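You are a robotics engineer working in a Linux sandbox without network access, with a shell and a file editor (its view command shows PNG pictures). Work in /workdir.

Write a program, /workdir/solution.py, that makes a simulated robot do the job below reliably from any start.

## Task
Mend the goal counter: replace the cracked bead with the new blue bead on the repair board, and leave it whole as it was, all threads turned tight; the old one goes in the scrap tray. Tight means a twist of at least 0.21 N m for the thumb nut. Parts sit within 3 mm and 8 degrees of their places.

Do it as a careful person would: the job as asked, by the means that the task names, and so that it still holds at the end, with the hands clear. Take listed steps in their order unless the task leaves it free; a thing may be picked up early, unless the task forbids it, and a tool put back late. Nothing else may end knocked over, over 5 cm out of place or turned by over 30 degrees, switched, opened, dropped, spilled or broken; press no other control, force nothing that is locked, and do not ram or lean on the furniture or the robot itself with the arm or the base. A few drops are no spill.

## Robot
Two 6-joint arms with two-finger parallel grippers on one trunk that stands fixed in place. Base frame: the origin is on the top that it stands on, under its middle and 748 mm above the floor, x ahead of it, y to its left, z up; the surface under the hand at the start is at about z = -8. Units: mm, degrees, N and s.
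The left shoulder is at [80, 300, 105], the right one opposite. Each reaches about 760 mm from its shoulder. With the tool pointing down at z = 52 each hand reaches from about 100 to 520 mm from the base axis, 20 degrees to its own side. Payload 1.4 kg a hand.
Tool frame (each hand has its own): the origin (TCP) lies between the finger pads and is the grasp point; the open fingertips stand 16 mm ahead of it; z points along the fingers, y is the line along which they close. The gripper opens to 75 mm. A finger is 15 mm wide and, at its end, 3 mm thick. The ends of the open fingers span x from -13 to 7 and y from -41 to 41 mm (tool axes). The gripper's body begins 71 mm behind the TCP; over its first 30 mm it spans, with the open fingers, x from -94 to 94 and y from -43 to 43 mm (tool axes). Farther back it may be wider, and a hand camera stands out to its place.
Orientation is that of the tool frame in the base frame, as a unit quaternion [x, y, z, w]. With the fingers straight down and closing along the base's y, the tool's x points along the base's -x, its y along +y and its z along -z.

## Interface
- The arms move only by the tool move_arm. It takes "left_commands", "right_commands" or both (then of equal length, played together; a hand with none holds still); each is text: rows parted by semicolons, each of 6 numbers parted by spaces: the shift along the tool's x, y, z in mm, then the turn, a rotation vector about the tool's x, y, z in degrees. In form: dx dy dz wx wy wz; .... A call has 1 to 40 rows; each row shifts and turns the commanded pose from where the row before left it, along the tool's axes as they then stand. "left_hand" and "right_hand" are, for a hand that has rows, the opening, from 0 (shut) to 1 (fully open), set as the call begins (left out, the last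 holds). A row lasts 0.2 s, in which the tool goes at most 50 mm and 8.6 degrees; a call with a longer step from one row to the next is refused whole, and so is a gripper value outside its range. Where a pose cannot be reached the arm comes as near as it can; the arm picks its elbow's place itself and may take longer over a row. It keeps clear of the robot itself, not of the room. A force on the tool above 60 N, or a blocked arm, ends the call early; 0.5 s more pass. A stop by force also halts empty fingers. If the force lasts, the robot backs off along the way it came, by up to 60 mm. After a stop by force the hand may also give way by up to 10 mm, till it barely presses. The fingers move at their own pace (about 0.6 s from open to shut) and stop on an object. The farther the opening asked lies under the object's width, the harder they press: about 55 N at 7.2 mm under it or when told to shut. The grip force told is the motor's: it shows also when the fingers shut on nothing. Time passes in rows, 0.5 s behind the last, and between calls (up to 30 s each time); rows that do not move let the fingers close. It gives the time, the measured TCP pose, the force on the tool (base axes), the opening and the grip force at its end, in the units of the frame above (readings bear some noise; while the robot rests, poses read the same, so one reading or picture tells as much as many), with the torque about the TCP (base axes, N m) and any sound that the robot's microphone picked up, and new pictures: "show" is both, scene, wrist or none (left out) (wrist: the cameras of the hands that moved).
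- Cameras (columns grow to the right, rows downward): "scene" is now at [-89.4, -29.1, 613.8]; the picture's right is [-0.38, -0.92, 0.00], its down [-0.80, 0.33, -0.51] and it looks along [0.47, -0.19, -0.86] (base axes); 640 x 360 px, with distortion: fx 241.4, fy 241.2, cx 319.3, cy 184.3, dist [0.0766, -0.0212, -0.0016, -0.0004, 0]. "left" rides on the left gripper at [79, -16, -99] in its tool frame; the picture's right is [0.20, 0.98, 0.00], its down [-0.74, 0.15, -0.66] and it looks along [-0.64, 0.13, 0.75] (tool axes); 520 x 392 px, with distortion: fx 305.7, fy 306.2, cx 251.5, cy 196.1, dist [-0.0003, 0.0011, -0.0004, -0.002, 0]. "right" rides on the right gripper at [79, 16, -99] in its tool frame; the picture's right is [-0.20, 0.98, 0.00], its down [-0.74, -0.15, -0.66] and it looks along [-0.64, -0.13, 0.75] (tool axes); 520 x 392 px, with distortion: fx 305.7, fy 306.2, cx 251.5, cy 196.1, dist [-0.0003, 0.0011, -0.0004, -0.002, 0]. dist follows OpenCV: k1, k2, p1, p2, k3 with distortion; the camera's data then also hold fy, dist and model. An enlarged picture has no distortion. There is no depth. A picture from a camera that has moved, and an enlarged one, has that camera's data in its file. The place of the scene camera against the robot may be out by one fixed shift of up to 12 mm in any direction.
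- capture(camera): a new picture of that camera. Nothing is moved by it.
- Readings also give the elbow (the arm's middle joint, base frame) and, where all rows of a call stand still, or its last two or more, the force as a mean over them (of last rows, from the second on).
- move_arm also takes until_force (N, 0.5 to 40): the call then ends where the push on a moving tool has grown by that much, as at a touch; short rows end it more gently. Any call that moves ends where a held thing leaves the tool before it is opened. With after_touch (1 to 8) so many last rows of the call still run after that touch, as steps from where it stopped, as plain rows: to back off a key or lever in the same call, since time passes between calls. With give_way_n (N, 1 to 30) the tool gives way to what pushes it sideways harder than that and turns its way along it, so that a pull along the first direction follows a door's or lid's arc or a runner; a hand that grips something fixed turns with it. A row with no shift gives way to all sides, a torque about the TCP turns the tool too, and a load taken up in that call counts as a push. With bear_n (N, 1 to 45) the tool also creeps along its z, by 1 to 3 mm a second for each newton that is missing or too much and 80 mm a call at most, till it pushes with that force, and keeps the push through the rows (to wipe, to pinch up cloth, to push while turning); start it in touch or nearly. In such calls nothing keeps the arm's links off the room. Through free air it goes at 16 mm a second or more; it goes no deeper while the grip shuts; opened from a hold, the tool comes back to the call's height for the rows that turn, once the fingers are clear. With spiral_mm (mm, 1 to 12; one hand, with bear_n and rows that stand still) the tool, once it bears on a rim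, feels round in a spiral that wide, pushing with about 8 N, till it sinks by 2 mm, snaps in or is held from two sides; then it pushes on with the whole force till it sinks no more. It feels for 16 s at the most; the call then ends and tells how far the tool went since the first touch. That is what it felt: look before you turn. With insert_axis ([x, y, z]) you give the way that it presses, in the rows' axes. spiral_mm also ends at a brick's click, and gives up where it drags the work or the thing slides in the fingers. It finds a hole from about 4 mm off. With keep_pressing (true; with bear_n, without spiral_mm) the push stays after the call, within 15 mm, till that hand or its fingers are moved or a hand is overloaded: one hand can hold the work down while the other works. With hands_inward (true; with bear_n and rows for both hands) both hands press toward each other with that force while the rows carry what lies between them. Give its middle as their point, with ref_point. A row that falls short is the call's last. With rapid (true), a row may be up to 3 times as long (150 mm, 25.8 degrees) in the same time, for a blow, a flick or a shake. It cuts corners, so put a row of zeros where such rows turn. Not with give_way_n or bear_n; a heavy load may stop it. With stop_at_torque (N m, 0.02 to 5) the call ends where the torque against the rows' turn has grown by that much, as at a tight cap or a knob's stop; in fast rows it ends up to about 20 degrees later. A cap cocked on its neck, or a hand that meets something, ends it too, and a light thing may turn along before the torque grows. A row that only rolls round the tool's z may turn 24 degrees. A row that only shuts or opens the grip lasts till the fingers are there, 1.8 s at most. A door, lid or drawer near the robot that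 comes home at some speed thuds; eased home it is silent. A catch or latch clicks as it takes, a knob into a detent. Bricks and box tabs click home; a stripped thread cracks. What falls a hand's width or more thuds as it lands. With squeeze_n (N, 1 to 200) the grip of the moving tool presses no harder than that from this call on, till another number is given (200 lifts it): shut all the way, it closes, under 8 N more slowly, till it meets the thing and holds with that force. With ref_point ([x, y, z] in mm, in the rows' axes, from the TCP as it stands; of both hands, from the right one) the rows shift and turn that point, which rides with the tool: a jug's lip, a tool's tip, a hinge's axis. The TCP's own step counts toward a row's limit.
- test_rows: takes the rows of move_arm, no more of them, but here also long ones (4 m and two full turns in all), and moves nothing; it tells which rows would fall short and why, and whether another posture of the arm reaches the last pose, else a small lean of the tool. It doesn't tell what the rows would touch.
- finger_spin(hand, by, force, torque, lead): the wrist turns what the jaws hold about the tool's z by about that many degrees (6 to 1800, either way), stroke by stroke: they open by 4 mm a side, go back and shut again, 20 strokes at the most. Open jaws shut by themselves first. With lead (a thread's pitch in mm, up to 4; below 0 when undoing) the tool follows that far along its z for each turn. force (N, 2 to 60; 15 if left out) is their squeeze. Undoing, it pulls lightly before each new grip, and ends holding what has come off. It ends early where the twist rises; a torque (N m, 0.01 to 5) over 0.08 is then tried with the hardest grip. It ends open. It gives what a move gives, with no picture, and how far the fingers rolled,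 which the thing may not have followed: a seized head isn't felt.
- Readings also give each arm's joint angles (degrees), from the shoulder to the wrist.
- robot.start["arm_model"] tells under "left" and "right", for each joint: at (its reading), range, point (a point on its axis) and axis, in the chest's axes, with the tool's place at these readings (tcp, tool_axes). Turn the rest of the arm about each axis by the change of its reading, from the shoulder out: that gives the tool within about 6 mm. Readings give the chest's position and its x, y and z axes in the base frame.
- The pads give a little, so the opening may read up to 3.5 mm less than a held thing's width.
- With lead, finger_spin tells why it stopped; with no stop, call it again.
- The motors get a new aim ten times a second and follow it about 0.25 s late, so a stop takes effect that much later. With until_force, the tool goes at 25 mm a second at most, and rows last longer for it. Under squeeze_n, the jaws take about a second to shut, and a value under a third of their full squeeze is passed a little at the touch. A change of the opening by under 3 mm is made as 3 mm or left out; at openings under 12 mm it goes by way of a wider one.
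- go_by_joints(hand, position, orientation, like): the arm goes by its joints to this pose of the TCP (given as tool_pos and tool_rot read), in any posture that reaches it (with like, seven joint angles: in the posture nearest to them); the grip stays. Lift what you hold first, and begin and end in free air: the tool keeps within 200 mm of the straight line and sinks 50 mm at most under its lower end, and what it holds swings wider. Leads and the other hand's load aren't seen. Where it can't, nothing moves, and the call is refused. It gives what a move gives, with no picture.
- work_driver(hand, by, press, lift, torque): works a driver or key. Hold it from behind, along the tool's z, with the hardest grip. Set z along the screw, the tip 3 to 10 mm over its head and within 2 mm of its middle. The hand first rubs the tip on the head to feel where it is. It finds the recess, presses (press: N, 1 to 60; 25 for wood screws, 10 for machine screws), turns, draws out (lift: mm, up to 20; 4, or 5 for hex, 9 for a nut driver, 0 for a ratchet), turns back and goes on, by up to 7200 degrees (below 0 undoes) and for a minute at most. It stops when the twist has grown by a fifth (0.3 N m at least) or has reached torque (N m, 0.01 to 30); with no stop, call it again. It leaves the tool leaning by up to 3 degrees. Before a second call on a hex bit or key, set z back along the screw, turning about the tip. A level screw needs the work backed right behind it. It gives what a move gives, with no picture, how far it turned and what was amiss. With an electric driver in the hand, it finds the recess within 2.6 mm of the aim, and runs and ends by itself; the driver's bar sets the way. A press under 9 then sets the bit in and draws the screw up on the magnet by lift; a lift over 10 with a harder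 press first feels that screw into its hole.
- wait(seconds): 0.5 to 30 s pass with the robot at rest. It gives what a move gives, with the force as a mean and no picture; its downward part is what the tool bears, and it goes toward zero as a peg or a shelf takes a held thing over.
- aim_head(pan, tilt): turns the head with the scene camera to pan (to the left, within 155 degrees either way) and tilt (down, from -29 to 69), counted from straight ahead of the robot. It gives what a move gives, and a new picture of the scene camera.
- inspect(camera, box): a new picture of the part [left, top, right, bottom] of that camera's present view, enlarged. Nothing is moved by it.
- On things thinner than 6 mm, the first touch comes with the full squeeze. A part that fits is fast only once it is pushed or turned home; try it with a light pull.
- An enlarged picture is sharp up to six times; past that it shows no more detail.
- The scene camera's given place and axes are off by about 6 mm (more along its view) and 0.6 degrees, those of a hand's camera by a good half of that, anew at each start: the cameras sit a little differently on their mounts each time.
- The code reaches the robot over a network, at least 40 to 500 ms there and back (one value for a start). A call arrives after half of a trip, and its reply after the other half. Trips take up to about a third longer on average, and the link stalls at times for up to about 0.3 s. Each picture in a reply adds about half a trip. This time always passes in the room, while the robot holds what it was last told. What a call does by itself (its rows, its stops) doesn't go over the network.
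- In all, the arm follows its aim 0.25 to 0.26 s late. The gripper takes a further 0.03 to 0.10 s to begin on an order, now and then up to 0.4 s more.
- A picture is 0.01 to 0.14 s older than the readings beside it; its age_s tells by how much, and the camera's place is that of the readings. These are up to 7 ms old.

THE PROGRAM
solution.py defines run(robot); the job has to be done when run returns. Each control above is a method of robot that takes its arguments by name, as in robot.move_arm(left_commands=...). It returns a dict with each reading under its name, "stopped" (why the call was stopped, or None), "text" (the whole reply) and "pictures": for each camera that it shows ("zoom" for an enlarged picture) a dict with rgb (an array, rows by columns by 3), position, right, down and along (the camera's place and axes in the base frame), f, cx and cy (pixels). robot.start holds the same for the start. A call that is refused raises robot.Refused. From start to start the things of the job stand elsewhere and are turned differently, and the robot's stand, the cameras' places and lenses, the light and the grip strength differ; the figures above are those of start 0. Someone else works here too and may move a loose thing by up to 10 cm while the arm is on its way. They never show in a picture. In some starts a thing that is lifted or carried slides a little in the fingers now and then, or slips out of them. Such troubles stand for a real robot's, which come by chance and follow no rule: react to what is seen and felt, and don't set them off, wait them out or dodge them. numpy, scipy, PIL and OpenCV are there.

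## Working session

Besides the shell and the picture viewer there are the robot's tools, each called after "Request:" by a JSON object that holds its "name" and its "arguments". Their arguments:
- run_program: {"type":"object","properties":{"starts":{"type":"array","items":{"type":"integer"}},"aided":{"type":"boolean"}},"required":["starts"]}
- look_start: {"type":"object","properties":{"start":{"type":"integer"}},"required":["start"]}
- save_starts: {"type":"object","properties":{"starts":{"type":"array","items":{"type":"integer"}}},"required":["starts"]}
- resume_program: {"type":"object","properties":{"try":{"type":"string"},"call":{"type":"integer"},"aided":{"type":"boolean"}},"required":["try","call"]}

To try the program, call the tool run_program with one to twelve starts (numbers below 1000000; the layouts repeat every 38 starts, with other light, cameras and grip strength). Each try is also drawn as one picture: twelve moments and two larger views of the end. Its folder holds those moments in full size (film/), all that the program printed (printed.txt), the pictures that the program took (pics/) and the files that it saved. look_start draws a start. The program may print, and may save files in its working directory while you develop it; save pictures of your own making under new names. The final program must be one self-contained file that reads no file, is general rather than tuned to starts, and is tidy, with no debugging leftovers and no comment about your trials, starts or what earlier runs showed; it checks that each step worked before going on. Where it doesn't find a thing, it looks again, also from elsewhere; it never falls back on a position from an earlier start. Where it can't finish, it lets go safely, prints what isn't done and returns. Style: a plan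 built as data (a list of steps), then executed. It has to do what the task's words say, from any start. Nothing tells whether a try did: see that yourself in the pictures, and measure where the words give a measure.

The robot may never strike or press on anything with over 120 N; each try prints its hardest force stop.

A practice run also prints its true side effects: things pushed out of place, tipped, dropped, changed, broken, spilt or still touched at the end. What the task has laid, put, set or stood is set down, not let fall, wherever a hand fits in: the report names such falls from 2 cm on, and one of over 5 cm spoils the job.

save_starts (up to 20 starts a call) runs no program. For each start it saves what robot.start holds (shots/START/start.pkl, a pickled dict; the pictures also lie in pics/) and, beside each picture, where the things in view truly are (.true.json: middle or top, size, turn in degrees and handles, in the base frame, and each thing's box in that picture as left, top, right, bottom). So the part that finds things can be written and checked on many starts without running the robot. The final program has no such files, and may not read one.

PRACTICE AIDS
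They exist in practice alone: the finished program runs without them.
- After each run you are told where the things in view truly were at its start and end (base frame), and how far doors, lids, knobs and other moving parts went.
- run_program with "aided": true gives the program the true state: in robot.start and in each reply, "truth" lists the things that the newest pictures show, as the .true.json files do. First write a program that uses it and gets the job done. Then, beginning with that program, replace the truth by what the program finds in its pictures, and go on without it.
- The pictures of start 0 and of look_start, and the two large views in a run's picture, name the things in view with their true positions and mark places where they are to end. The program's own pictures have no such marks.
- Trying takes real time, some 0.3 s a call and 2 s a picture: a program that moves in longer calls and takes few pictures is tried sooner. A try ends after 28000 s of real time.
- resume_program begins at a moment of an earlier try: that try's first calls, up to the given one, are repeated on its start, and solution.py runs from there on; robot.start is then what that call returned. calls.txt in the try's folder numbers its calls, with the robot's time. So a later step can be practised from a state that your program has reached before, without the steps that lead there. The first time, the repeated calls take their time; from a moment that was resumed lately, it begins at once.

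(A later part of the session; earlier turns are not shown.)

Request:
{"name": "run_program", "arguments": {"starts": [265175,42564,456470,543821,813276,159484,917279,566861,234516,594492,894296,958688]}}

```text
start 265175: the program ran to its end; ended at 1138 s after 450 calls; force stops 0; side effects: none; picture: runs/030_start265175/film.png
truly, at the start (base frame, mm): blue bead middle [372.0, 257.0, 37.0], turned -95.0 degrees; blue bead middle [372.0, 257.0, 50.0], turned -95.0 degrees; blue bead middle [350.0, 456.0, 7.0], turned 102.0 degrees; blue bead middle [372.0, 257.0, 78.0], turned -95.0 degrees; white bead middle [372.0, 256.0, 92.0], turned -95.0 degrees; rubber bumper middle [372.0, 257.0, 103.0], turned -95.0 degrees; end bracket middle [382.0, 256.0, 134.0], turned -95.0 degrees; thumb nut middle [372.0, 257.0, 147.0], turned -95.0 degrees; cracked bead middle [372.0, 257.0, 64.0], turned -95.0 degrees; scrap top [331.0, 112.0, 4.0], turned -95.0 degrees; linen napkin middle [351.0, -265.0, 7.0], its own corners [[374.0, -252.0, -9.0], [383.0, -351.0, -6.0], [404.0, -347.0, 12.0], [374.0, -133.0, -9.0]], 28% lying open; guest tray leaflet middle [596.0, -313.0, 123.0], turned -95.0 degrees; counter frame middle [380.0, 256.0, 77.0], turned -95.0 degrees; blue shorts middle [350.0, 856.0, 17.0], its own corners (two of the hem, then the upper outer ends) [[276.0, 890.0, -8.0], [453.0, 883.0, -8.0], [339.0, 852.0, 12.0], [332.0, 882.0, 19.0]], the middle of its top edge [282.0, 902.0, 15.0], 21% lying open; repair board middle [372.0, 257.0, 5.0], turned -95.0 degrees; scrap tray middle [331.0, 112.0, 11.0], turned -95.0 degrees
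truly, at the end (base frame, mm): rubber bumper middle [372.0, 257.0, 26.0], turned -96.0 degrees; blue bead middle [372.0, 257.0, 37.0], turned -96.0 degrees; blue bead middle [372.0, 257.0, 50.0], turned -96.0 degrees; blue bead middle [372.0, 257.0, 64.0], turned 67.0 degrees; blue bead middle [372.0, 257.0, 78.0], turned -85.0 degrees; white bead middle [372.0, 257.0, 92.0], turned -95.0 degrees; rubber bumper middle [372.0, 257.0, 103.0], turned -95.0 degrees; end bracket middle [382.0, 256.0, 134.0], turned -94.0 degrees; thumb nut middle [372.0, 257.0, 147.0], turned -13.0 degrees; cracked bead middle [335.0, 111.0, 10.0], turned -102.0 degrees; scrap top [331.0, 112.0, 4.0], turned -95.0 degrees; counter frame middle [380.0, 256.0, 77.0], turned -96.0 degrees; linen napkin middle [351.0, -265.0, 7.0], its own corners [[374.0, -252.0, -9.0], [383.0, -351.0, -6.0], [404.0, -347.0, 12.0], [374.0, -133.0, -9.0]], 28% lying open; repair board middle [372.0, 257.0, 5.0], turned -95.0 degrees; scrap tray middle [331.0, 112.0, 11.0], turned -95.0 degrees; guest tray leaflet middle [596.0, -313.0, 123.0], turned -95.0 degrees
The thumb nut is tight: its twist read up to 0.48 N m.
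The counter is mended.

start 42564: the program ran to its end; ended at 1024 s after 423 calls; force stops 0; side effects: none; picture: runs/030_start42564/film.png
truly, at the start (base frame, mm): blue bead middle [344.0, 190.0, 39.0], turned -91.0 degrees; blue bead middle [344.0, 190.0, 52.0], turned -91.0 degrees; blue bead middle [301.0, 293.0, 10.0], turned -57.0 degrees; blue bead middle [344.0, 190.0, 78.0], turned -91.0 degrees; white bead middle [344.0, 190.0, 91.0], turned -91.0 degrees; rubber bumper middle [344.0, 190.0, 102.0], turned -91.0 degrees; end bracket middle [353.0, 190.0, 132.0], turned -91.0 degrees; thumb nut middle [344.0, 190.0, 144.0], turned -91.0 degrees; cracked bead middle [344.0, 190.0, 65.0], turned -91.0 degrees; scrap top [314.0, 49.0, 7.0], turned -91.0 degrees; linen napkin middle [357.0, -332.0, 11.0], its own corners [[379.0, -318.0, -5.0], [394.0, -416.0, -2.0], [415.0, -410.0, 16.0], [372.0, -199.0, -5.0]], 28% lying open; counter frame middle [352.0, 190.0, 77.0], turned -91.0 degrees; repair board middle [344.0, 190.0, 8.0], turned -91.0 degrees; guest tray leaflet middle [605.0, -364.0, 127.0], turned -91.0 degrees; goal counter leaflet middle [607.0, 199.0, 127.0], turned -92.0 degrees; scrap tray middle [314.0, 49.0, 13.0], turned -91.0 degrees
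truly, at the end (base frame, mm): rubber bumper middle [344.0, 190.0, 28.0], turned -92.0 degrees; blue bead middle [344.0, 190.0, 39.0], turned -92.0 degrees; blue bead middle [344.0, 190.0, 52.0], turned -92.0 degrees; blue bead middle [344.0, 190.0, 65.0], turned -68.0 degrees; blue bead middle [344.0, 190.0, 78.0], turned -91.0 degrees; white bead middle [344.0, 190.0, 91.0], turned -91.0 degrees; rubber bumper middle [344.0, 190.0, 102.0], turned -80.0 degrees; end bracket middle [354.0, 190.0, 132.0], turned -92.0 degrees; thumb nut middle [344.0, 190.0, 144.0], turned -25.0 degrees; cracked bead middle [314.0, 49.0, 14.0], turned -134.0 degrees; scrap top [314.0, 50.0, 7.0], turned -91.0 degrees; counter frame middle [352.0, 190.0, 77.0], turned -92.0 degrees; linen napkin middle [357.0, -332.0, 11.0], its own corners [[379.0, -318.0, -5.0], [394.0, -416.0, -2.0], [415.0, -410.0, 16.0], [372.0, -199.0, -5.0]], 28% lying open; repair board middle [344.0, 190.0, 8.0], turned -91.0 degrees; guest tray leaflet middle [605.0, -364.0, 127.0], turned -91.0 degrees; goal counter leaflet middle [607.0, 199.0, 127.0], turned -92.0 degrees
The thumb nut is tight: its twist read up to 0.55 N m.
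The counter is mended.

start 456470: the program ran to its end; ended at 1064 s after 421 calls; force stops 0; side effects: none; picture: runs/030_start456470/film.png
truly, at the start (base frame, mm): blue bead middle [343.0, 181.0, 44.0], turned -93.0 degrees; blue bead middle [343.0, 181.0, 58.0], turned -93.0 degrees; blue bead middle [219.0, 294.0, 15.0], turned -21.0 degrees; blue bead middle [343.0, 181.0, 85.0], turned -93.0 degrees; white bead middle [343.0, 181.0, 98.0], turned -93.0 degrees; rubber bumper middle [343.0, 181.0, 109.0], turned -93.0 degrees; end bracket middle [353.0, 181.0, 139.0], turned -93.0 degrees; thumb nut middle [343.0, 181.0, 152.0], turned -93.0 degrees; cracked bead middle [343.0, 181.0, 71.0], turned -93.0 degrees; scrap top [308.0, 39.0, 12.0], turned -93.0 degrees; linen napkin middle [342.0, -340.0, 16.0], its own corners [[364.0, -327.0, 0.0], [376.0, -425.0, 3.0], [397.0, -421.0, 21.0], [360.0, -208.0, 0.0]], 28% lying open; counter frame middle [351.0, 181.0, 84.0], turned -93.0 degrees; repair board middle [343.0, 181.0, 14.0], turned -93.0 degrees; guest tray leaflet middle [588.0, -380.0, 132.0], turned -93.0 degrees; goal counter leaflet middle [608.0, 240.0, 132.0], turned -94.0 degrees; scrap tray middle [308.0, 39.0, 19.0], turned -93.0 degrees
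truly, at the end (base frame, mm): rubber bumper middle [344.0, 182.0, 34.0], turned -93.0 degrees; blue bead middle [344.0, 182.0, 44.0], turned -93.0 degrees; blue bead middle [344.0, 182.0, 58.0], turned -93.0 degrees; blue bead middle [344.0, 181.0, 71.0], turned -61.0 degrees; blue bead middle [344.0, 181.0, 85.0], turned -93.0 degrees; white bead middle [344.0, 181.0, 98.0], turned -93.0 degrees; rubber bumper middle [344.0, 181.0, 109.0], turned -95.0 degrees; end bracket middle [353.0, 181.0, 139.0], turned -91.0 degrees; thumb nut middle [344.0, 182.0, 152.0], turned -60.0 degrees; cracked bead middle [313.0, 38.0, 19.0], turned -138.0 degrees; scrap top [309.0, 39.0, 12.0], turned -93.0 degrees; linen napkin middle [342.0, -340.0, 16.0], its own corners [[364.0, -327.0, 0.0], [376.0, -425.0, 3.0], [397.0, -421.0, 21.0], [360.0, -208.0, 0.0]], 28% lying open; counter frame middle [351.0, 181.0, 84.0], turned -93.0 degrees; repair board middle [344.0, 181.0, 14.0], turned -93.0 degrees; guest tray leaflet middle [588.0, -380.0, 132.0], turned -93.0 degrees; goal counter leaflet middle [608.0, 240.0, 132.0], turned -94.0 degrees
The thumb nut is tight: its twist read up to 0.50 N m.
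The counter is mended.

start 543821: the program ran to its end; ended at 1054 s after 413 calls; force stops 0; side effects: none; picture: runs/030_start543821/film.png
truly, at the start (base frame, mm): blue bead middle [312.0, 108.0, 42.0], turned -89.0 degrees; blue bead middle [312.0, 108.0, 56.0], turned -89.0 degrees; blue bead middle [270.0, 195.0, 12.0], turned -79.0 degrees; blue bead middle [312.0, 108.0, 84.0], turned -89.0 degrees; white bead middle [312.0, 108.0, 98.0], turned -89.0 degrees; rubber bumper middle [312.0, 108.0, 109.0], turned -89.0 degrees; end bracket middle [322.0, 109.0, 141.0], turned -89.0 degrees; thumb nut middle [312.0, 108.0, 154.0], turned -89.0 degrees; cracked bead middle [312.0, 108.0, 70.0], turned -89.0 degrees; scrap top [189.0, 105.0, 9.0], turned 98.0 degrees; linen napkin middle [346.0, -412.0, 13.0], its own corners [[367.0, -397.0, -3.0], [386.0, -494.0, -1.0], [407.0, -488.0, 17.0], [355.0, -279.0, -3.0]], 28% lying open; counter frame middle [320.0, 109.0, 83.0], turned -89.0 degrees; repair board middle [312.0, 108.0, 11.0], turned -89.0 degrees; guest tray leaflet middle [594.0, -435.0, 129.0], turned -89.0 degrees; goal counter leaflet middle [585.0, 128.0, 129.0], turned -87.0 degrees; scrap tray middle [189.0, 105.0, 16.0], turned 98.0 degrees
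truly, at the end (base frame, mm): rubber bumper middle [312.0, 108.0, 31.0], turned -88.0 degrees; blue bead middle [312.0, 108.0, 42.0], turned -88.0 degrees; blue bead middle [312.0, 108.0, 56.0], turned -88.0 degrees; blue bead middle [313.0, 109.0, 70.0], turned -75.0 degrees; blue bead middle [313.0, 109.0, 84.0], turned -89.0 degrees; white bead middle [312.0, 109.0, 98.0], turned -89.0 degrees; rubber bumper middle [312.0, 109.0, 109.0], turned -89.0 degrees; end bracket middle [321.0, 109.0, 141.0], turned -89.0 degrees; thumb nut middle [312.0, 109.0, 154.0], turned -83.0 degrees; cracked bead middle [190.0, 103.0, 16.0], turned 177.0 degrees; scrap top [189.0, 104.0, 9.0], turned 98.0 degrees; linen napkin middle [346.0, -412.0, 13.0], its own corners [[367.0, -397.0, -3.0], [386.0, -494.0, -1.0], [407.0, -488.0, 17.0], [355.0, -279.0, -3.0]], 28% lying open; counter frame middle [320.0, 109.0, 83.0], turned -90.0 degrees; repair board middle [312.0, 108.0, 11.0], turned -89.0 degrees; guest tray leaflet middle [594.0, -435.0, 129.0], turned -89.0 degrees; scrap tray middle [189.0, 104.0, 16.0], turned 98.0 degrees
The thumb nut is tight: its twist read up to 0.53 N m.
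The counter is mended.

start 813276: the program ran to its end; ended at 1024 s after 569 calls; force stops 0; side effects: none; picture: runs/030_start813276/film.png
truly, at the start (base frame, mm): blue bead middle [323.0, -203.0, 37.0], turned -43.0 degrees; blue bead middle [323.0, -203.0, 50.0], turned -43.0 degrees; blue bead middle [157.0, -182.0, 7.0], turned 107.0 degrees; blue bead middle [323.0, -203.0, 77.0], turned -43.0 degrees; white bead middle [323.0, -203.0, 90.0], turned -43.0 degrees; rubber bumper middle [323.0, -203.0, 101.0], turned -43.0 degrees; end bracket middle [329.0, -196.0, 131.0], turned -43.0 degrees; thumb nut middle [323.0, -203.0, 144.0], turned -43.0 degrees; cracked bead middle [323.0, -203.0, 63.0], turned -43.0 degrees; scrap top [409.0, -321.0, 5.0], turned -43.0 degrees; scrap tray middle [409.0, -321.0, 12.0], turned -43.0 degrees; counter frame middle [328.0, -197.0, 76.0], turned -43.0 degrees; repair board middle [323.0, -203.0, 6.0], turned -43.0 degrees; goal counter leaflet middle [500.0, -11.0, 125.0], turned -44.0 degrees; linen napkin middle [720.0, -541.0, 9.0], its own corners [[724.0, -515.0, -7.0], [807.0, -569.0, -5.0], [817.0, -550.0, 13.0], [631.0, -441.0, -7.0]], 28% lying open
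truly, at the end (base frame, mm): rubber bumper middle [323.0, -203.0, 26.0], turned -44.0 degrees; blue bead middle [323.0, -203.0, 37.0], turned -44.0 degrees; blue bead middle [323.0, -202.0, 50.0], turned -44.0 degrees; blue bead middle [323.0, -203.0, 63.0], turned 156.0 degrees; blue bead middle [324.0, -202.0, 77.0], turned -41.0 degrees; white bead middle [323.0, -202.0, 90.0], turned -43.0 degrees; rubber bumper middle [323.0, -202.0, 101.0], turned -41.0 degrees; end bracket middle [329.0, -196.0, 131.0], turned -43.0 degrees; thumb nut middle [323.0, -203.0, 144.0], turned -56.0 degrees; cracked bead middle [417.0, -324.0, 11.0], turned -92.0 degrees; scrap top [410.0, -321.0, 5.0], turned -43.0 degrees; counter frame middle [328.0, -197.0, 76.0], turned -44.0 degrees; scrap tray middle [410.0, -321.0, 12.0], turned -43.0 degrees; repair board middle [323.0, -203.0, 6.0], turned -43.0 degrees; goal counter leaflet middle [500.0, -11.0, 125.0], turned -44.0 degrees
The thumb nut is tight: its twist read up to 0.47 N m.
The counter is mended.

start 159484: the program ran to its end; ended at 1023 s after 572 calls; force stops 0; side effects: none; picture: runs/030_start159484/film.png
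truly, at the start (base frame, mm): blue bead middle [335.0, 202.0, 42.0], turned -90.0 degrees; blue bead middle [335.0, 202.0, 56.0], turned -90.0 degrees; blue bead middle [292.0, 273.0, 10.0], turned 9.0 degrees; blue bead middle [335.0, 202.0, 85.0], turned -90.0 degrees; white bead middle [335.0, 202.0, 100.0], turned -90.0 degrees; rubber bumper middle [335.0, 202.0, 112.0], turned -90.0 degrees; end bracket middle [345.0, 202.0, 145.0], turned -90.0 degrees; thumb nut middle [335.0, 202.0, 159.0], turned -90.0 degrees; cracked bead middle [335.0, 202.0, 71.0], turned -90.0 degrees; scrap top [303.0, 46.0, 6.0], turned -90.0 degrees; linen napkin middle [353.0, -319.0, 10.0], its own corners [[375.0, -305.0, -7.0], [391.0, -403.0, -4.0], [412.0, -397.0, 14.0], [367.0, -186.0, -7.0]], 28% lying open; counter frame middle [344.0, 202.0, 85.0], turned -90.0 degrees; repair board middle [335.0, 202.0, 8.0], turned -90.0 degrees; guest tray leaflet middle [601.0, -349.0, 126.0], turned -90.0 degrees; goal counter leaflet middle [605.0, 201.0, 126.0], turned -90.0 degrees; scrap tray middle [303.0, 46.0, 13.0], turned -90.0 degrees
truly, at the end (base frame, mm): rubber bumper middle [335.0, 202.0, 30.0], turned -91.0 degrees; blue bead middle [335.0, 202.0, 42.0], turned -91.0 degrees; blue bead middle [335.0, 202.0, 56.0], turned -91.0 degrees; blue bead middle [335.0, 202.0, 71.0], turned 46.0 degrees; blue bead middle [335.0, 202.0, 85.0], turned -90.0 degrees; white bead middle [335.0, 203.0, 100.0], turned -91.0 degrees; rubber bumper middle [335.0, 203.0, 112.0], turned -91.0 degrees; end bracket middle [345.0, 202.0, 145.0], turned -91.0 degrees; thumb nut middle [335.0, 202.0, 159.0], turned -101.0 degrees; cracked bead middle [302.0, 47.0, 13.0], turned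 -118.0 degrees; scrap top [304.0, 45.0, 6.0], turned -90.0 degrees; counter frame middle [344.0, 202.0, 85.0], turned -91.0 degrees; linen napkin middle [353.0, -319.0, 10.0], its own corners [[375.0, -305.0, -7.0], [391.0, -403.0, -4.0], [412.0, -397.0, 14.0], [367.0, -186.0, -7.0]], 28% lying open; repair board middle [335.0, 202.0, 8.0], turned -90.0 degrees; guest tray leaflet middle [601.0, -349.0, 126.0], turned -90.0 degrees; goal counter leaflet middle [605.0, 201.0, 126.0], turned -90.0 degrees
The thumb nut is tight: its twist read up to 0.47 N m.
The counter is mended.

start 917279: the program ran to its end; ended at 1192 s after 470 calls; force stops 0; side effects: none; picture: runs/030_start917279/film.png
truly, at the start (base frame, mm): blue bead middle [354.0, 77.0, 42.0], turned -93.0 degrees; blue bead middle [354.0, 77.0, 55.0], turned -93.0 degrees; blue bead middle [400.0, 130.0, 12.0], turned 62.0 degrees; blue bead middle [354.0, 77.0, 82.0], turned -93.0 degrees; white bead middle [354.0, 77.0, 95.0], turned -93.0 degrees; rubber bumper middle [354.0, 77.0, 106.0], turned -93.0 degrees; end bracket middle [363.0, 76.0, 137.0], turned -93.0 degrees; thumb nut middle [354.0, 77.0, 150.0], turned -93.0 degrees; cracked bead middle [354.0, 77.0, 69.0], turned -93.0 degrees; scrap top [251.0, 53.0, 10.0], turned 157.0 degrees; linen napkin middle [344.0, -445.0, 14.0], its own corners [[367.0, -432.0, -2.0], [378.0, -530.0, 0.0], [399.0, -526.0, 18.0], [365.0, -313.0, -2.0]], 28% lying open; counter frame middle [362.0, 76.0, 81.0], turned -93.0 degrees; repair board middle [354.0, 77.0, 11.0], turned -93.0 degrees; guest tray leaflet middle [590.0, -488.0, 130.0], turned -93.0 degrees; scrap tray middle [251.0, 53.0, 16.0], turned 157.0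 degrees; goal counter leaflet middle [628.0, 72.0, 130.0], turned -94.0 degrees
truly, at the end (base frame, mm): rubber bumper middle [355.0, 77.0, 31.0], turned -94.0 degrees; blue bead middle [355.0, 77.0, 42.0], turned -94.0 degrees; blue bead middle [355.0, 77.0, 55.0], turned -94.0 degrees; blue bead middle [355.0, 77.0, 69.0], turned 146.0 degrees; blue bead middle [355.0, 77.0, 82.0], turned -95.0 degrees; white bead middle [355.0, 77.0, 95.0], turned -94.0 degrees; rubber bumper middle [355.0, 77.0, 106.0], turned -92.0 degrees; end bracket middle [363.0, 76.0, 137.0], turned -92.0 degrees; thumb nut middle [354.0, 77.0, 150.0], turned 77.0 degrees; cracked bead middle [254.0, 53.0, 16.0], turned -124.0 degrees; scrap top [251.0, 53.0, 10.0], turned 157.0 degrees; linen napkin middle [344.0, -445.0, 14.0], its own corners [[367.0, -432.0, -2.0], [378.0, -530.0, 0.0], [399.0, -526.0, 18.0], [365.0, -313.0, -2.0]], 28% lying open; counter frame middle [362.0, 76.0, 81.0], turned -94.0 degrees; repair board middle [354.0, 77.0, 11.0], turned -93.0 degrees; scrap tray middle [251.0, 53.0, 16.0], turned 157.0 degrees; guest tray leaflet middle [590.0, -488.0, 130.0], turned -93.0 degrees
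The thumb nut is tight: its twist read up to 0.52 N m.
The counter is mended.

start 566861: the program ran to its end; ended at 1022 s after 567 calls; force stops 0; side effects: none; picture: runs/030_start566861/film.png
truly, at the start (base frame, mm): rubber bumper middle [348.0, 351.0, 35.0], turned -91.0 degrees; blue bead middle [348.0, 351.0, 47.0], turned -91.0 degrees; blue bead middle [348.0, 351.0, 62.0], turned -91.0 degrees; blue bead middle [348.0, 351.0, 92.0], turned -91.0 degrees; white bead middle [348.0, 351.0, 107.0], turned -91.0 degrees; rubber bumper middle [348.0, 351.0, 120.0], turned -91.0 degrees; end bracket middle [358.0, 351.0, 154.0], turned -91.0 degrees; thumb nut middle [348.0, 351.0, 168.0], turned -91.0 degrees; cracked bead middle [348.0, 351.0, 77.0], turned -91.0 degrees; scrap top [345.0, 242.0, 11.0], turned 175.0 degrees; counter frame middle [357.0, 351.0, 92.0], turned -91.0 degrees; scrap tray middle [345.0, 242.0, 17.0], turned 175.0 degrees; repair board middle [348.0, 351.0, 13.0], turned -91.0 degrees; linen napkin middle [359.0, -171.0, 14.0], its own corners [[381.0, -157.0, -2.0], [396.0, -255.0, 0.0], [416.0, -249.0, 18.0], [374.0, -38.0, -2.0]], 28% lying open; goal counter leaflet middle [621.0, 329.0, 130.0], turned -91.0 degrees; guest tray leaflet middle [606.0, -204.0, 130.0], turned -91.0 degrees
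truly, at the end (base frame, mm): rubber bumper middle [348.0, 351.0, 35.0], turned -92.0 degrees; blue bead middle [348.0, 351.0, 47.0], turned -92.0 degrees; blue bead middle [348.0, 351.0, 62.0], turned -92.0 degrees; blue bead middle [349.0, 351.0, 77.0], turned -79.0 degrees; blue bead middle [348.0, 351.0, 92.0], turned -93.0 degrees; white bead middle [348.0, 351.0, 107.0], turned -92.0 degrees; rubber bumper middle [349.0, 351.0, 120.0], turned -91.0 degrees; end bracket middle [358.0, 351.0, 154.0], turned -90.0 degrees; thumb nut middle [348.0, 351.0, 168.0], turned 59.0 degrees; cracked bead middle [348.0, 241.0, 18.0], turned -100.0 degrees; scrap top [346.0, 242.0, 11.0], turned 175.0 degrees; counter frame middle [357.0, 351.0, 92.0], turned -92.0 degrees; scrap tray middle [346.0, 242.0, 17.0], turned 175.0 degrees; repair board middle [348.0, 351.0, 13.0], turned -91.0 degrees; linen napkin middle [359.0, -171.0, 14.0], its own corners [[381.0, -157.0, -2.0], [396.0, -255.0, 0.0], [416.0, -249.0, 18.0], [374.0, -38.0, -2.0]], 28% lying open; guest tray leaflet middle [606.0, -204.0, 130.0], turned -91.0 degrees
The thumb nut is tight: its twist read up to 0.57 N m.
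The counter is mended.

start 234516: the program ran to its end; ended at 1068 s after 437 calls; force stops 0; side effects: none; picture: runs/030_start234516/film.png
truly, at the start (base frame, mm): blue bead middle [273.0, 3.0, 37.0], turned -97.0 degrees; blue bead middle [273.0, 3.0, 51.0], turned -97.0 degrees; blue bead middle [307.0, 83.0, 7.0], turned -27.0 degrees; blue bead middle [273.0, 3.0, 79.0], turned -97.0 degrees; white bead middle [273.0, 3.0, 92.0], turned -97.0 degrees; rubber bumper middle [273.0, 3.0, 104.0], turned -97.0 degrees; end bracket middle [282.0, 2.0, 135.0], turned -97.0 degrees; thumb nut middle [273.0, 3.0, 148.0], turned -97.0 degrees; cracked bead middle [273.0, 3.0, 65.0], turned -97.0 degrees; scrap top [147.0, 30.0, 4.0], turned 58.0 degrees; guest tray leaflet middle [478.0, -574.0, 124.0], turned -97.0 degrees; linen napkin middle [235.0, -517.0, 8.0], its own corners [[258.0, -506.0, -8.0], [263.0, -604.0, -6.0], [285.0, -601.0, 12.0], [263.0, -387.0, -8.0]], 28% lying open; goal counter leaflet middle [548.0, -13.0, 124.0], turned -96.0 degrees; counter frame middle [281.0, 2.0, 78.0], turned -97.0 degrees; repair board middle [273.0, 3.0, 6.0], turned -97.0 degrees; blue shorts middle [270.0, 602.0, 17.0], its own corners (two of the hem, then the upper outer ends) [[198.0, 639.0, -7.0], [374.0, 627.0, -7.0], [259.0, 599.0, 12.0], [253.0, 630.0, 19.0]], the middle of its top edge [204.0, 650.0, 16.0], 21% lying open
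truly, at the end (base frame, mm): rubber bumper middle [273.0, 3.0, 26.0], turned -98.0 degrees; blue bead middle [273.0, 3.0, 37.0], turned -98.0 degrees; blue bead middle [273.0, 3.0, 51.0], turned -98.0 degrees; blue bead middle [273.0, 3.0, 65.0], turned 6.0 degrees; blue bead middle [273.0, 3.0, 79.0], turned -97.0 degrees; white bead middle [273.0, 3.0, 92.0], turned -97.0 degrees; rubber bumper middle [273.0, 3.0, 104.0], turned -96.0 degrees; end bracket middle [282.0, 2.0, 135.0], turned -96.0 degrees; thumb nut middle [273.0, 3.0, 148.0], turned -37.0 degrees; cracked bead middle [149.0, 28.0, 11.0], turned -118.0 degrees; scrap top [147.0, 30.0, 4.0], turned 58.0 degrees; linen napkin middle [235.0, -517.0, 8.0], its own corners [[258.0, -506.0, -8.0], [263.0, -604.0, -6.0], [285.0, -601.0, 12.0], [263.0, -387.0, -8.0]], 28% lying open; guest tray leaflet middle [478.0, -574.0, 124.0], turned -97.0 degrees; counter frame middle [281.0, 2.0, 78.0], turned -97.0 degrees; blue shorts middle [270.0, 602.0, 17.0], its own corners (two of the hem, then the upper outer ends) [[198.0, 639.0, -7.0], [374.0, 627.0, -7.0], [259.0, 599.0, 12.0], [253.0, 630.0, 19.0]], the middle of its top edge [204.0, 650.0, 16.0], 21% lying open; goal counter leaflet middle [548.0, -13.0, 124.0], turned -96.0 degrees
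The thumb nut is tight: its twist read up to 0.50 N m.
The counter is mended.

start 594492: the program ran to its end; ended at 1054 s after 589 calls; force stops 0; side effects: none; picture: runs/030_start594492/film.png
truly, at the start (base frame, mm): rubber bumper middle [329.0, 347.0, 31.0], turned -93.0 degrees; blue bead middle [329.0, 347.0, 43.0], turned -93.0 degrees; blue bead middle [329.0, 347.0, 57.0], turned -93.0 degrees; blue bead middle [213.0, 526.0, 11.0], turned -50.0 degrees; blue bead middle [329.0, 347.0, 86.0], turned -93.0 degrees; white bead middle [329.0, 347.0, 101.0], turned -93.0 degrees; rubber bumper middle [329.0, 347.0, 113.0], turned -93.0 degrees; end bracket middle [339.0, 347.0, 146.0], turned -93.0 degrees; thumb nut middle [329.0, 347.0, 160.0], turned -93.0 degrees; cracked bead middle [329.0, 347.0, 72.0], turned -93.0 degrees; counter frame middle [338.0, 347.0, 86.0], turned -93.0 degrees; repair board middle [329.0, 347.0, 9.0], turned -93.0 degrees; linen napkin middle [325.0, -174.0, 11.0], its own corners [[348.0, -161.0, -6.0], [360.0, -259.0, -3.0], [381.0, -255.0, 15.0], [345.0, -42.0, -6.0]], 28% lying open; guest tray leaflet middle [572.0, -215.0, 127.0], turned -93.0 degrees; goal counter leaflet middle [603.0, 339.0, 127.0], turned -93.0 degrees; scrap tray middle [231.0, 388.0, 14.0], turned -110.0 degrees
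truly, at the end (base frame, mm): rubber bumper middle [329.0, 347.0, 31.0], turned -94.0 degrees; blue bead middle [329.0, 347.0, 43.0], turned -94.0 degrees; blue bead middle [329.0, 347.0, 57.0], turned -94.0 degrees; blue bead middle [329.0, 347.0, 72.0], turned -101.0 degrees; blue bead middle [329.0, 348.0, 86.0], turned -93.0 degrees; white bead middle [329.0, 347.0, 101.0], turned -92.0 degrees; rubber bumper middle [329.0, 348.0, 113.0], turned -96.0 degrees; end bracket middle [339.0, 347.0, 146.0], turned -92.0 degrees; thumb nut middle [329.0, 347.0, 160.0], turned -111.0 degrees; cracked bead middle [237.0, 390.0, 14.0], turned -22.0 degrees; scrap top [235.0, 391.0, 7.0], turned -110.0 degrees; counter frame middle [338.0, 347.0, 86.0], turned -94.0 degrees; repair board middle [329.0, 347.0, 9.0], turned -93.0 degrees; linen napkin middle [325.0, -174.0, 11.0], its own corners [[348.0, -161.0, -6.0], [360.0, -259.0, -3.0], [381.0, -255.0, 15.0], [345.0, -42.0, -6.0]], 28% lying open; scrap tray middle [235.0, 391.0, 14.0], turned -110.0 degrees; guest tray leaflet middle [572.0, -215.0, 127.0], turned -93.0 degrees
The thumb nut is tight: its twist read up to 0.54 N m.
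The counter is mended.

start 894296: the program ran to its end; ended at 968 s after 417 calls; force stops 0; side effects: none; picture: runs/030_start894296/film.png
truly, at the start (base frame, mm): blue bead middle [344.0, 190.0, 39.0], turned -91.0 degrees; blue bead middle [344.0, 190.0, 52.0], turned -91.0 degrees; blue bead middle [301.0, 293.0, 10.0], turned -57.0 degrees; blue bead middle [344.0, 190.0, 78.0], turned -91.0 degrees; white bead middle [344.0, 190.0, 91.0], turned -91.0 degrees; rubber bumper middle [344.0, 190.0, 102.0], turned -91.0 degrees; end bracket middle [353.0, 190.0, 132.0], turned -91.0 degrees; thumb nut middle [344.0, 190.0, 144.0], turned -91.0 degrees; cracked bead middle [344.0, 190.0, 65.0], turned -91.0 degrees; scrap top [314.0, 49.0, 7.0], turned -91.0 degrees; linen napkin middle [357.0, -332.0, 11.0], its own corners [[379.0, -318.0, -5.0], [394.0, -416.0, -2.0], [415.0, -410.0, 16.0], [372.0, -199.0, -5.0]], 28% lying open; counter frame middle [352.0, 190.0, 77.0], turned -91.0 degrees; repair board middle [344.0, 190.0, 8.0], turned -91.0 degrees; guest tray leaflet middle [605.0, -364.0, 127.0], turned -91.0 degrees; goal counter leaflet middle [607.0, 199.0, 127.0], turned -92.0 degrees; scrap tray middle [314.0, 49.0, 13.0], turned -91.0 degrees
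truly, at the end (base frame, mm): rubber bumper middle [345.0, 190.0, 28.0], turned -91.0 degrees; blue bead middle [345.0, 190.0, 39.0], turned -91.0 degrees; blue bead middle [345.0, 190.0, 52.0], turned -91.0 degrees; blue bead middle [345.0, 190.0, 65.0], turned -66.0 degrees; blue bead middle [344.0, 190.0, 78.0], turned -103.0 degrees; white bead middle [344.0, 190.0, 91.0], turned -105.0 degrees; rubber bumper middle [344.0, 190.0, 102.0], turned -90.0 degrees; end bracket middle [353.0, 190.0, 132.0], turned -90.0 degrees; thumb nut middle [344.0, 190.0, 144.0], turned -23.0 degrees; cracked bead middle [318.0, 47.0, 14.0], turned -135.0 degrees; scrap top [314.0, 50.0, 7.0], turned -91.0 degrees; counter frame middle [352.0, 190.0, 77.0], turned -92.0 degrees; linen napkin middle [357.0, -332.0, 11.0], its own corners [[379.0, -318.0, -5.0], [394.0, -416.0, -2.0], [415.0, -410.0, 16.0], [372.0, -199.0, -5.0]], 28% lying open; repair board middle [344.0, 190.0, 8.0], turned -91.0 degrees; guest tray leaflet middle [605.0, -364.0, 127.0], turned -91.0 degrees; goal counter leaflet middle [607.0, 199.0, 127.0], turned -92.0 degrees
Trying to put on the blue bead: the blue bead is not where it was.
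Trying to put on the white bead: it slipped out of the fingers.
The thumb nut is tight: its twist read up to 0.47 N m.
The counter is mended.

start 958688: the program ran to its end; ended at 1073 s after 441 calls; force stops 0; side effects: none; picture: runs/030_start958688/film.png
truly, at the start (base frame, mm): blue bead middle [351.0, 144.0, 41.0], turned -97.0 degrees; blue bead middle [351.0, 144.0, 54.0], turned -97.0 degrees; blue bead middle [394.0, 228.0, 12.0], turned -1.0 degrees; blue bead middle [351.0, 144.0, 80.0], turned -97.0 degrees; white bead middle [351.0, 144.0, 93.0], turned -97.0 degrees; rubber bumper middle [351.0, 144.0, 103.0], turned -97.0 degrees; end bracket middle [360.0, 143.0, 133.0], turned -97.0 degrees; thumb nut middle [351.0, 144.0, 146.0], turned -97.0 degrees; cracked bead middle [351.0, 144.0, 67.0], turned -97.0 degrees; scrap top [306.0, 9.0, 9.0], turned -97.0 degrees; linen napkin middle [309.0, -376.0, 14.0], its own corners [[332.0, -364.0, -2.0], [337.0, -463.0, 0.0], [358.0, -460.0, 18.0], [338.0, -245.0, -2.0]], 28% lying open; counter frame middle [358.0, 144.0, 79.0], turned -97.0 degrees; repair board middle [351.0, 144.0, 11.0], turned -97.0 degrees; guest tray leaflet middle [551.0, -434.0, 130.0], turned -97.0 degrees; goal counter leaflet middle [615.0, 85.0, 130.0], turned -98.0 degrees; scrap tray middle [306.0, 9.0, 16.0], turned -97.0 degrees
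truly, at the end (base frame, mm): rubber bumper middle [353.0, 145.0, 30.0], turned -98.0 degrees; blue bead middle [353.0, 145.0, 41.0], turned -98.0 degrees; blue bead middle [353.0, 145.0, 54.0], turned -98.0 degrees; blue bead middle [352.0, 145.0, 67.0], turned 3.0 degrees; blue bead middle [352.0, 144.0, 80.0], turned -97.0 degrees; white bead middle [352.0, 145.0, 93.0], turned -82.0 degrees; rubber bumper middle [353.0, 145.0, 103.0], turned -93.0 degrees; end bracket middle [361.0, 144.0, 133.0], turned -97.0 degrees; thumb nut middle [352.0, 145.0, 145.0], turned -157.0 degrees; cracked bead middle [312.0, 7.0, 16.0], turned -138.0 degrees; scrap top [307.0, 10.0, 9.0], turned -97.0 degrees; linen napkin middle [309.0, -376.0, 14.0], its own corners [[332.0, -364.0, -2.0], [337.0, -463.0, 0.0], [358.0, -460.0, 18.0], [338.0, -245.0, -2.0]], 28% lying open; counter frame middle [360.0, 144.0, 79.0], turned -98.0 degrees; guest tray leaflet middle [551.0, -434.0, 130.0], turned -97.0 degrees; repair board middle [352.0, 145.0, 11.0], turned -97.0 degrees; scrap tray middle [307.0, 10.0, 16.0], turned -97.0 degrees
Trying to put on the white bead: it slipped out of the fingers.
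The thumb nut is tight: its twist read up to 0.48 N m.
The counter is mended.
```

```bash
cd /workdir && cmp solution.py final_a.py && cmp solution.py runs/030_start958688/solution.py && echo same && python3 - <<'EOF'
import glob,cv2,numpy as np
ims=[]
for d in sorted(glob.glob('/workdir/runs/030_*')):
    f=sorted(glob.glob(d+'/pics/*.png'),key=lambda p:int(p.split('/')[-1].split('_')[0]))[-1]
    im=cv2.resize(cv2.imread(f)[::-1,::-1],(390,294)); cv2.putText(im,d.split('start')[-1],(4,22),0,.7,(0,255,0),2); ims.append(im)
cv2.imwrite('/tmp/end030.png',np.vstack([np.hstack(ims[i:i+4]) for i in (0,4,8)]))
EOF
tail -n 5 runs/030_start894296/printed.txt runs/030_start958688/printed.txt
```

```text
same
==> runs/030_start894296/printed.txt <==
Trying to put on the blue bead: the blue bead is not where it was.
Trying to put on the white bead: it slipped out of the fingers.
The thumb nut is tight: its twist read up to 0.47 N m.
The counter is mended.

==> runs/030_start958688/printed.txt <==
Trying to put on the white bead: it slipped out of the fingers.
The thumb nut is tight: its twist read up to 0.48 N m.
The counter is mended.
```

View /tmp/end030.png

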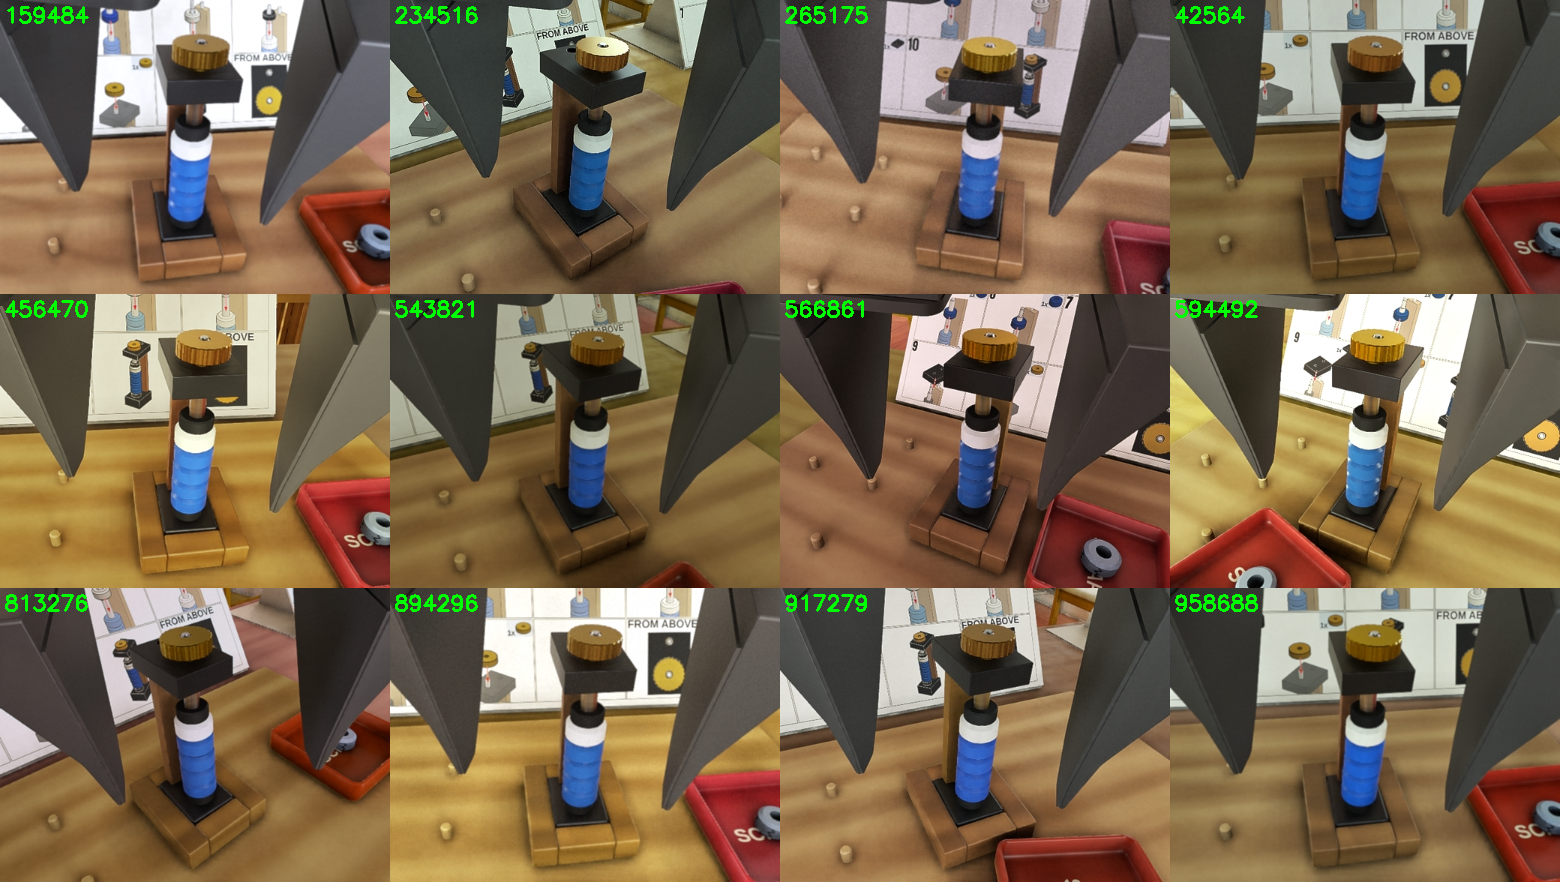

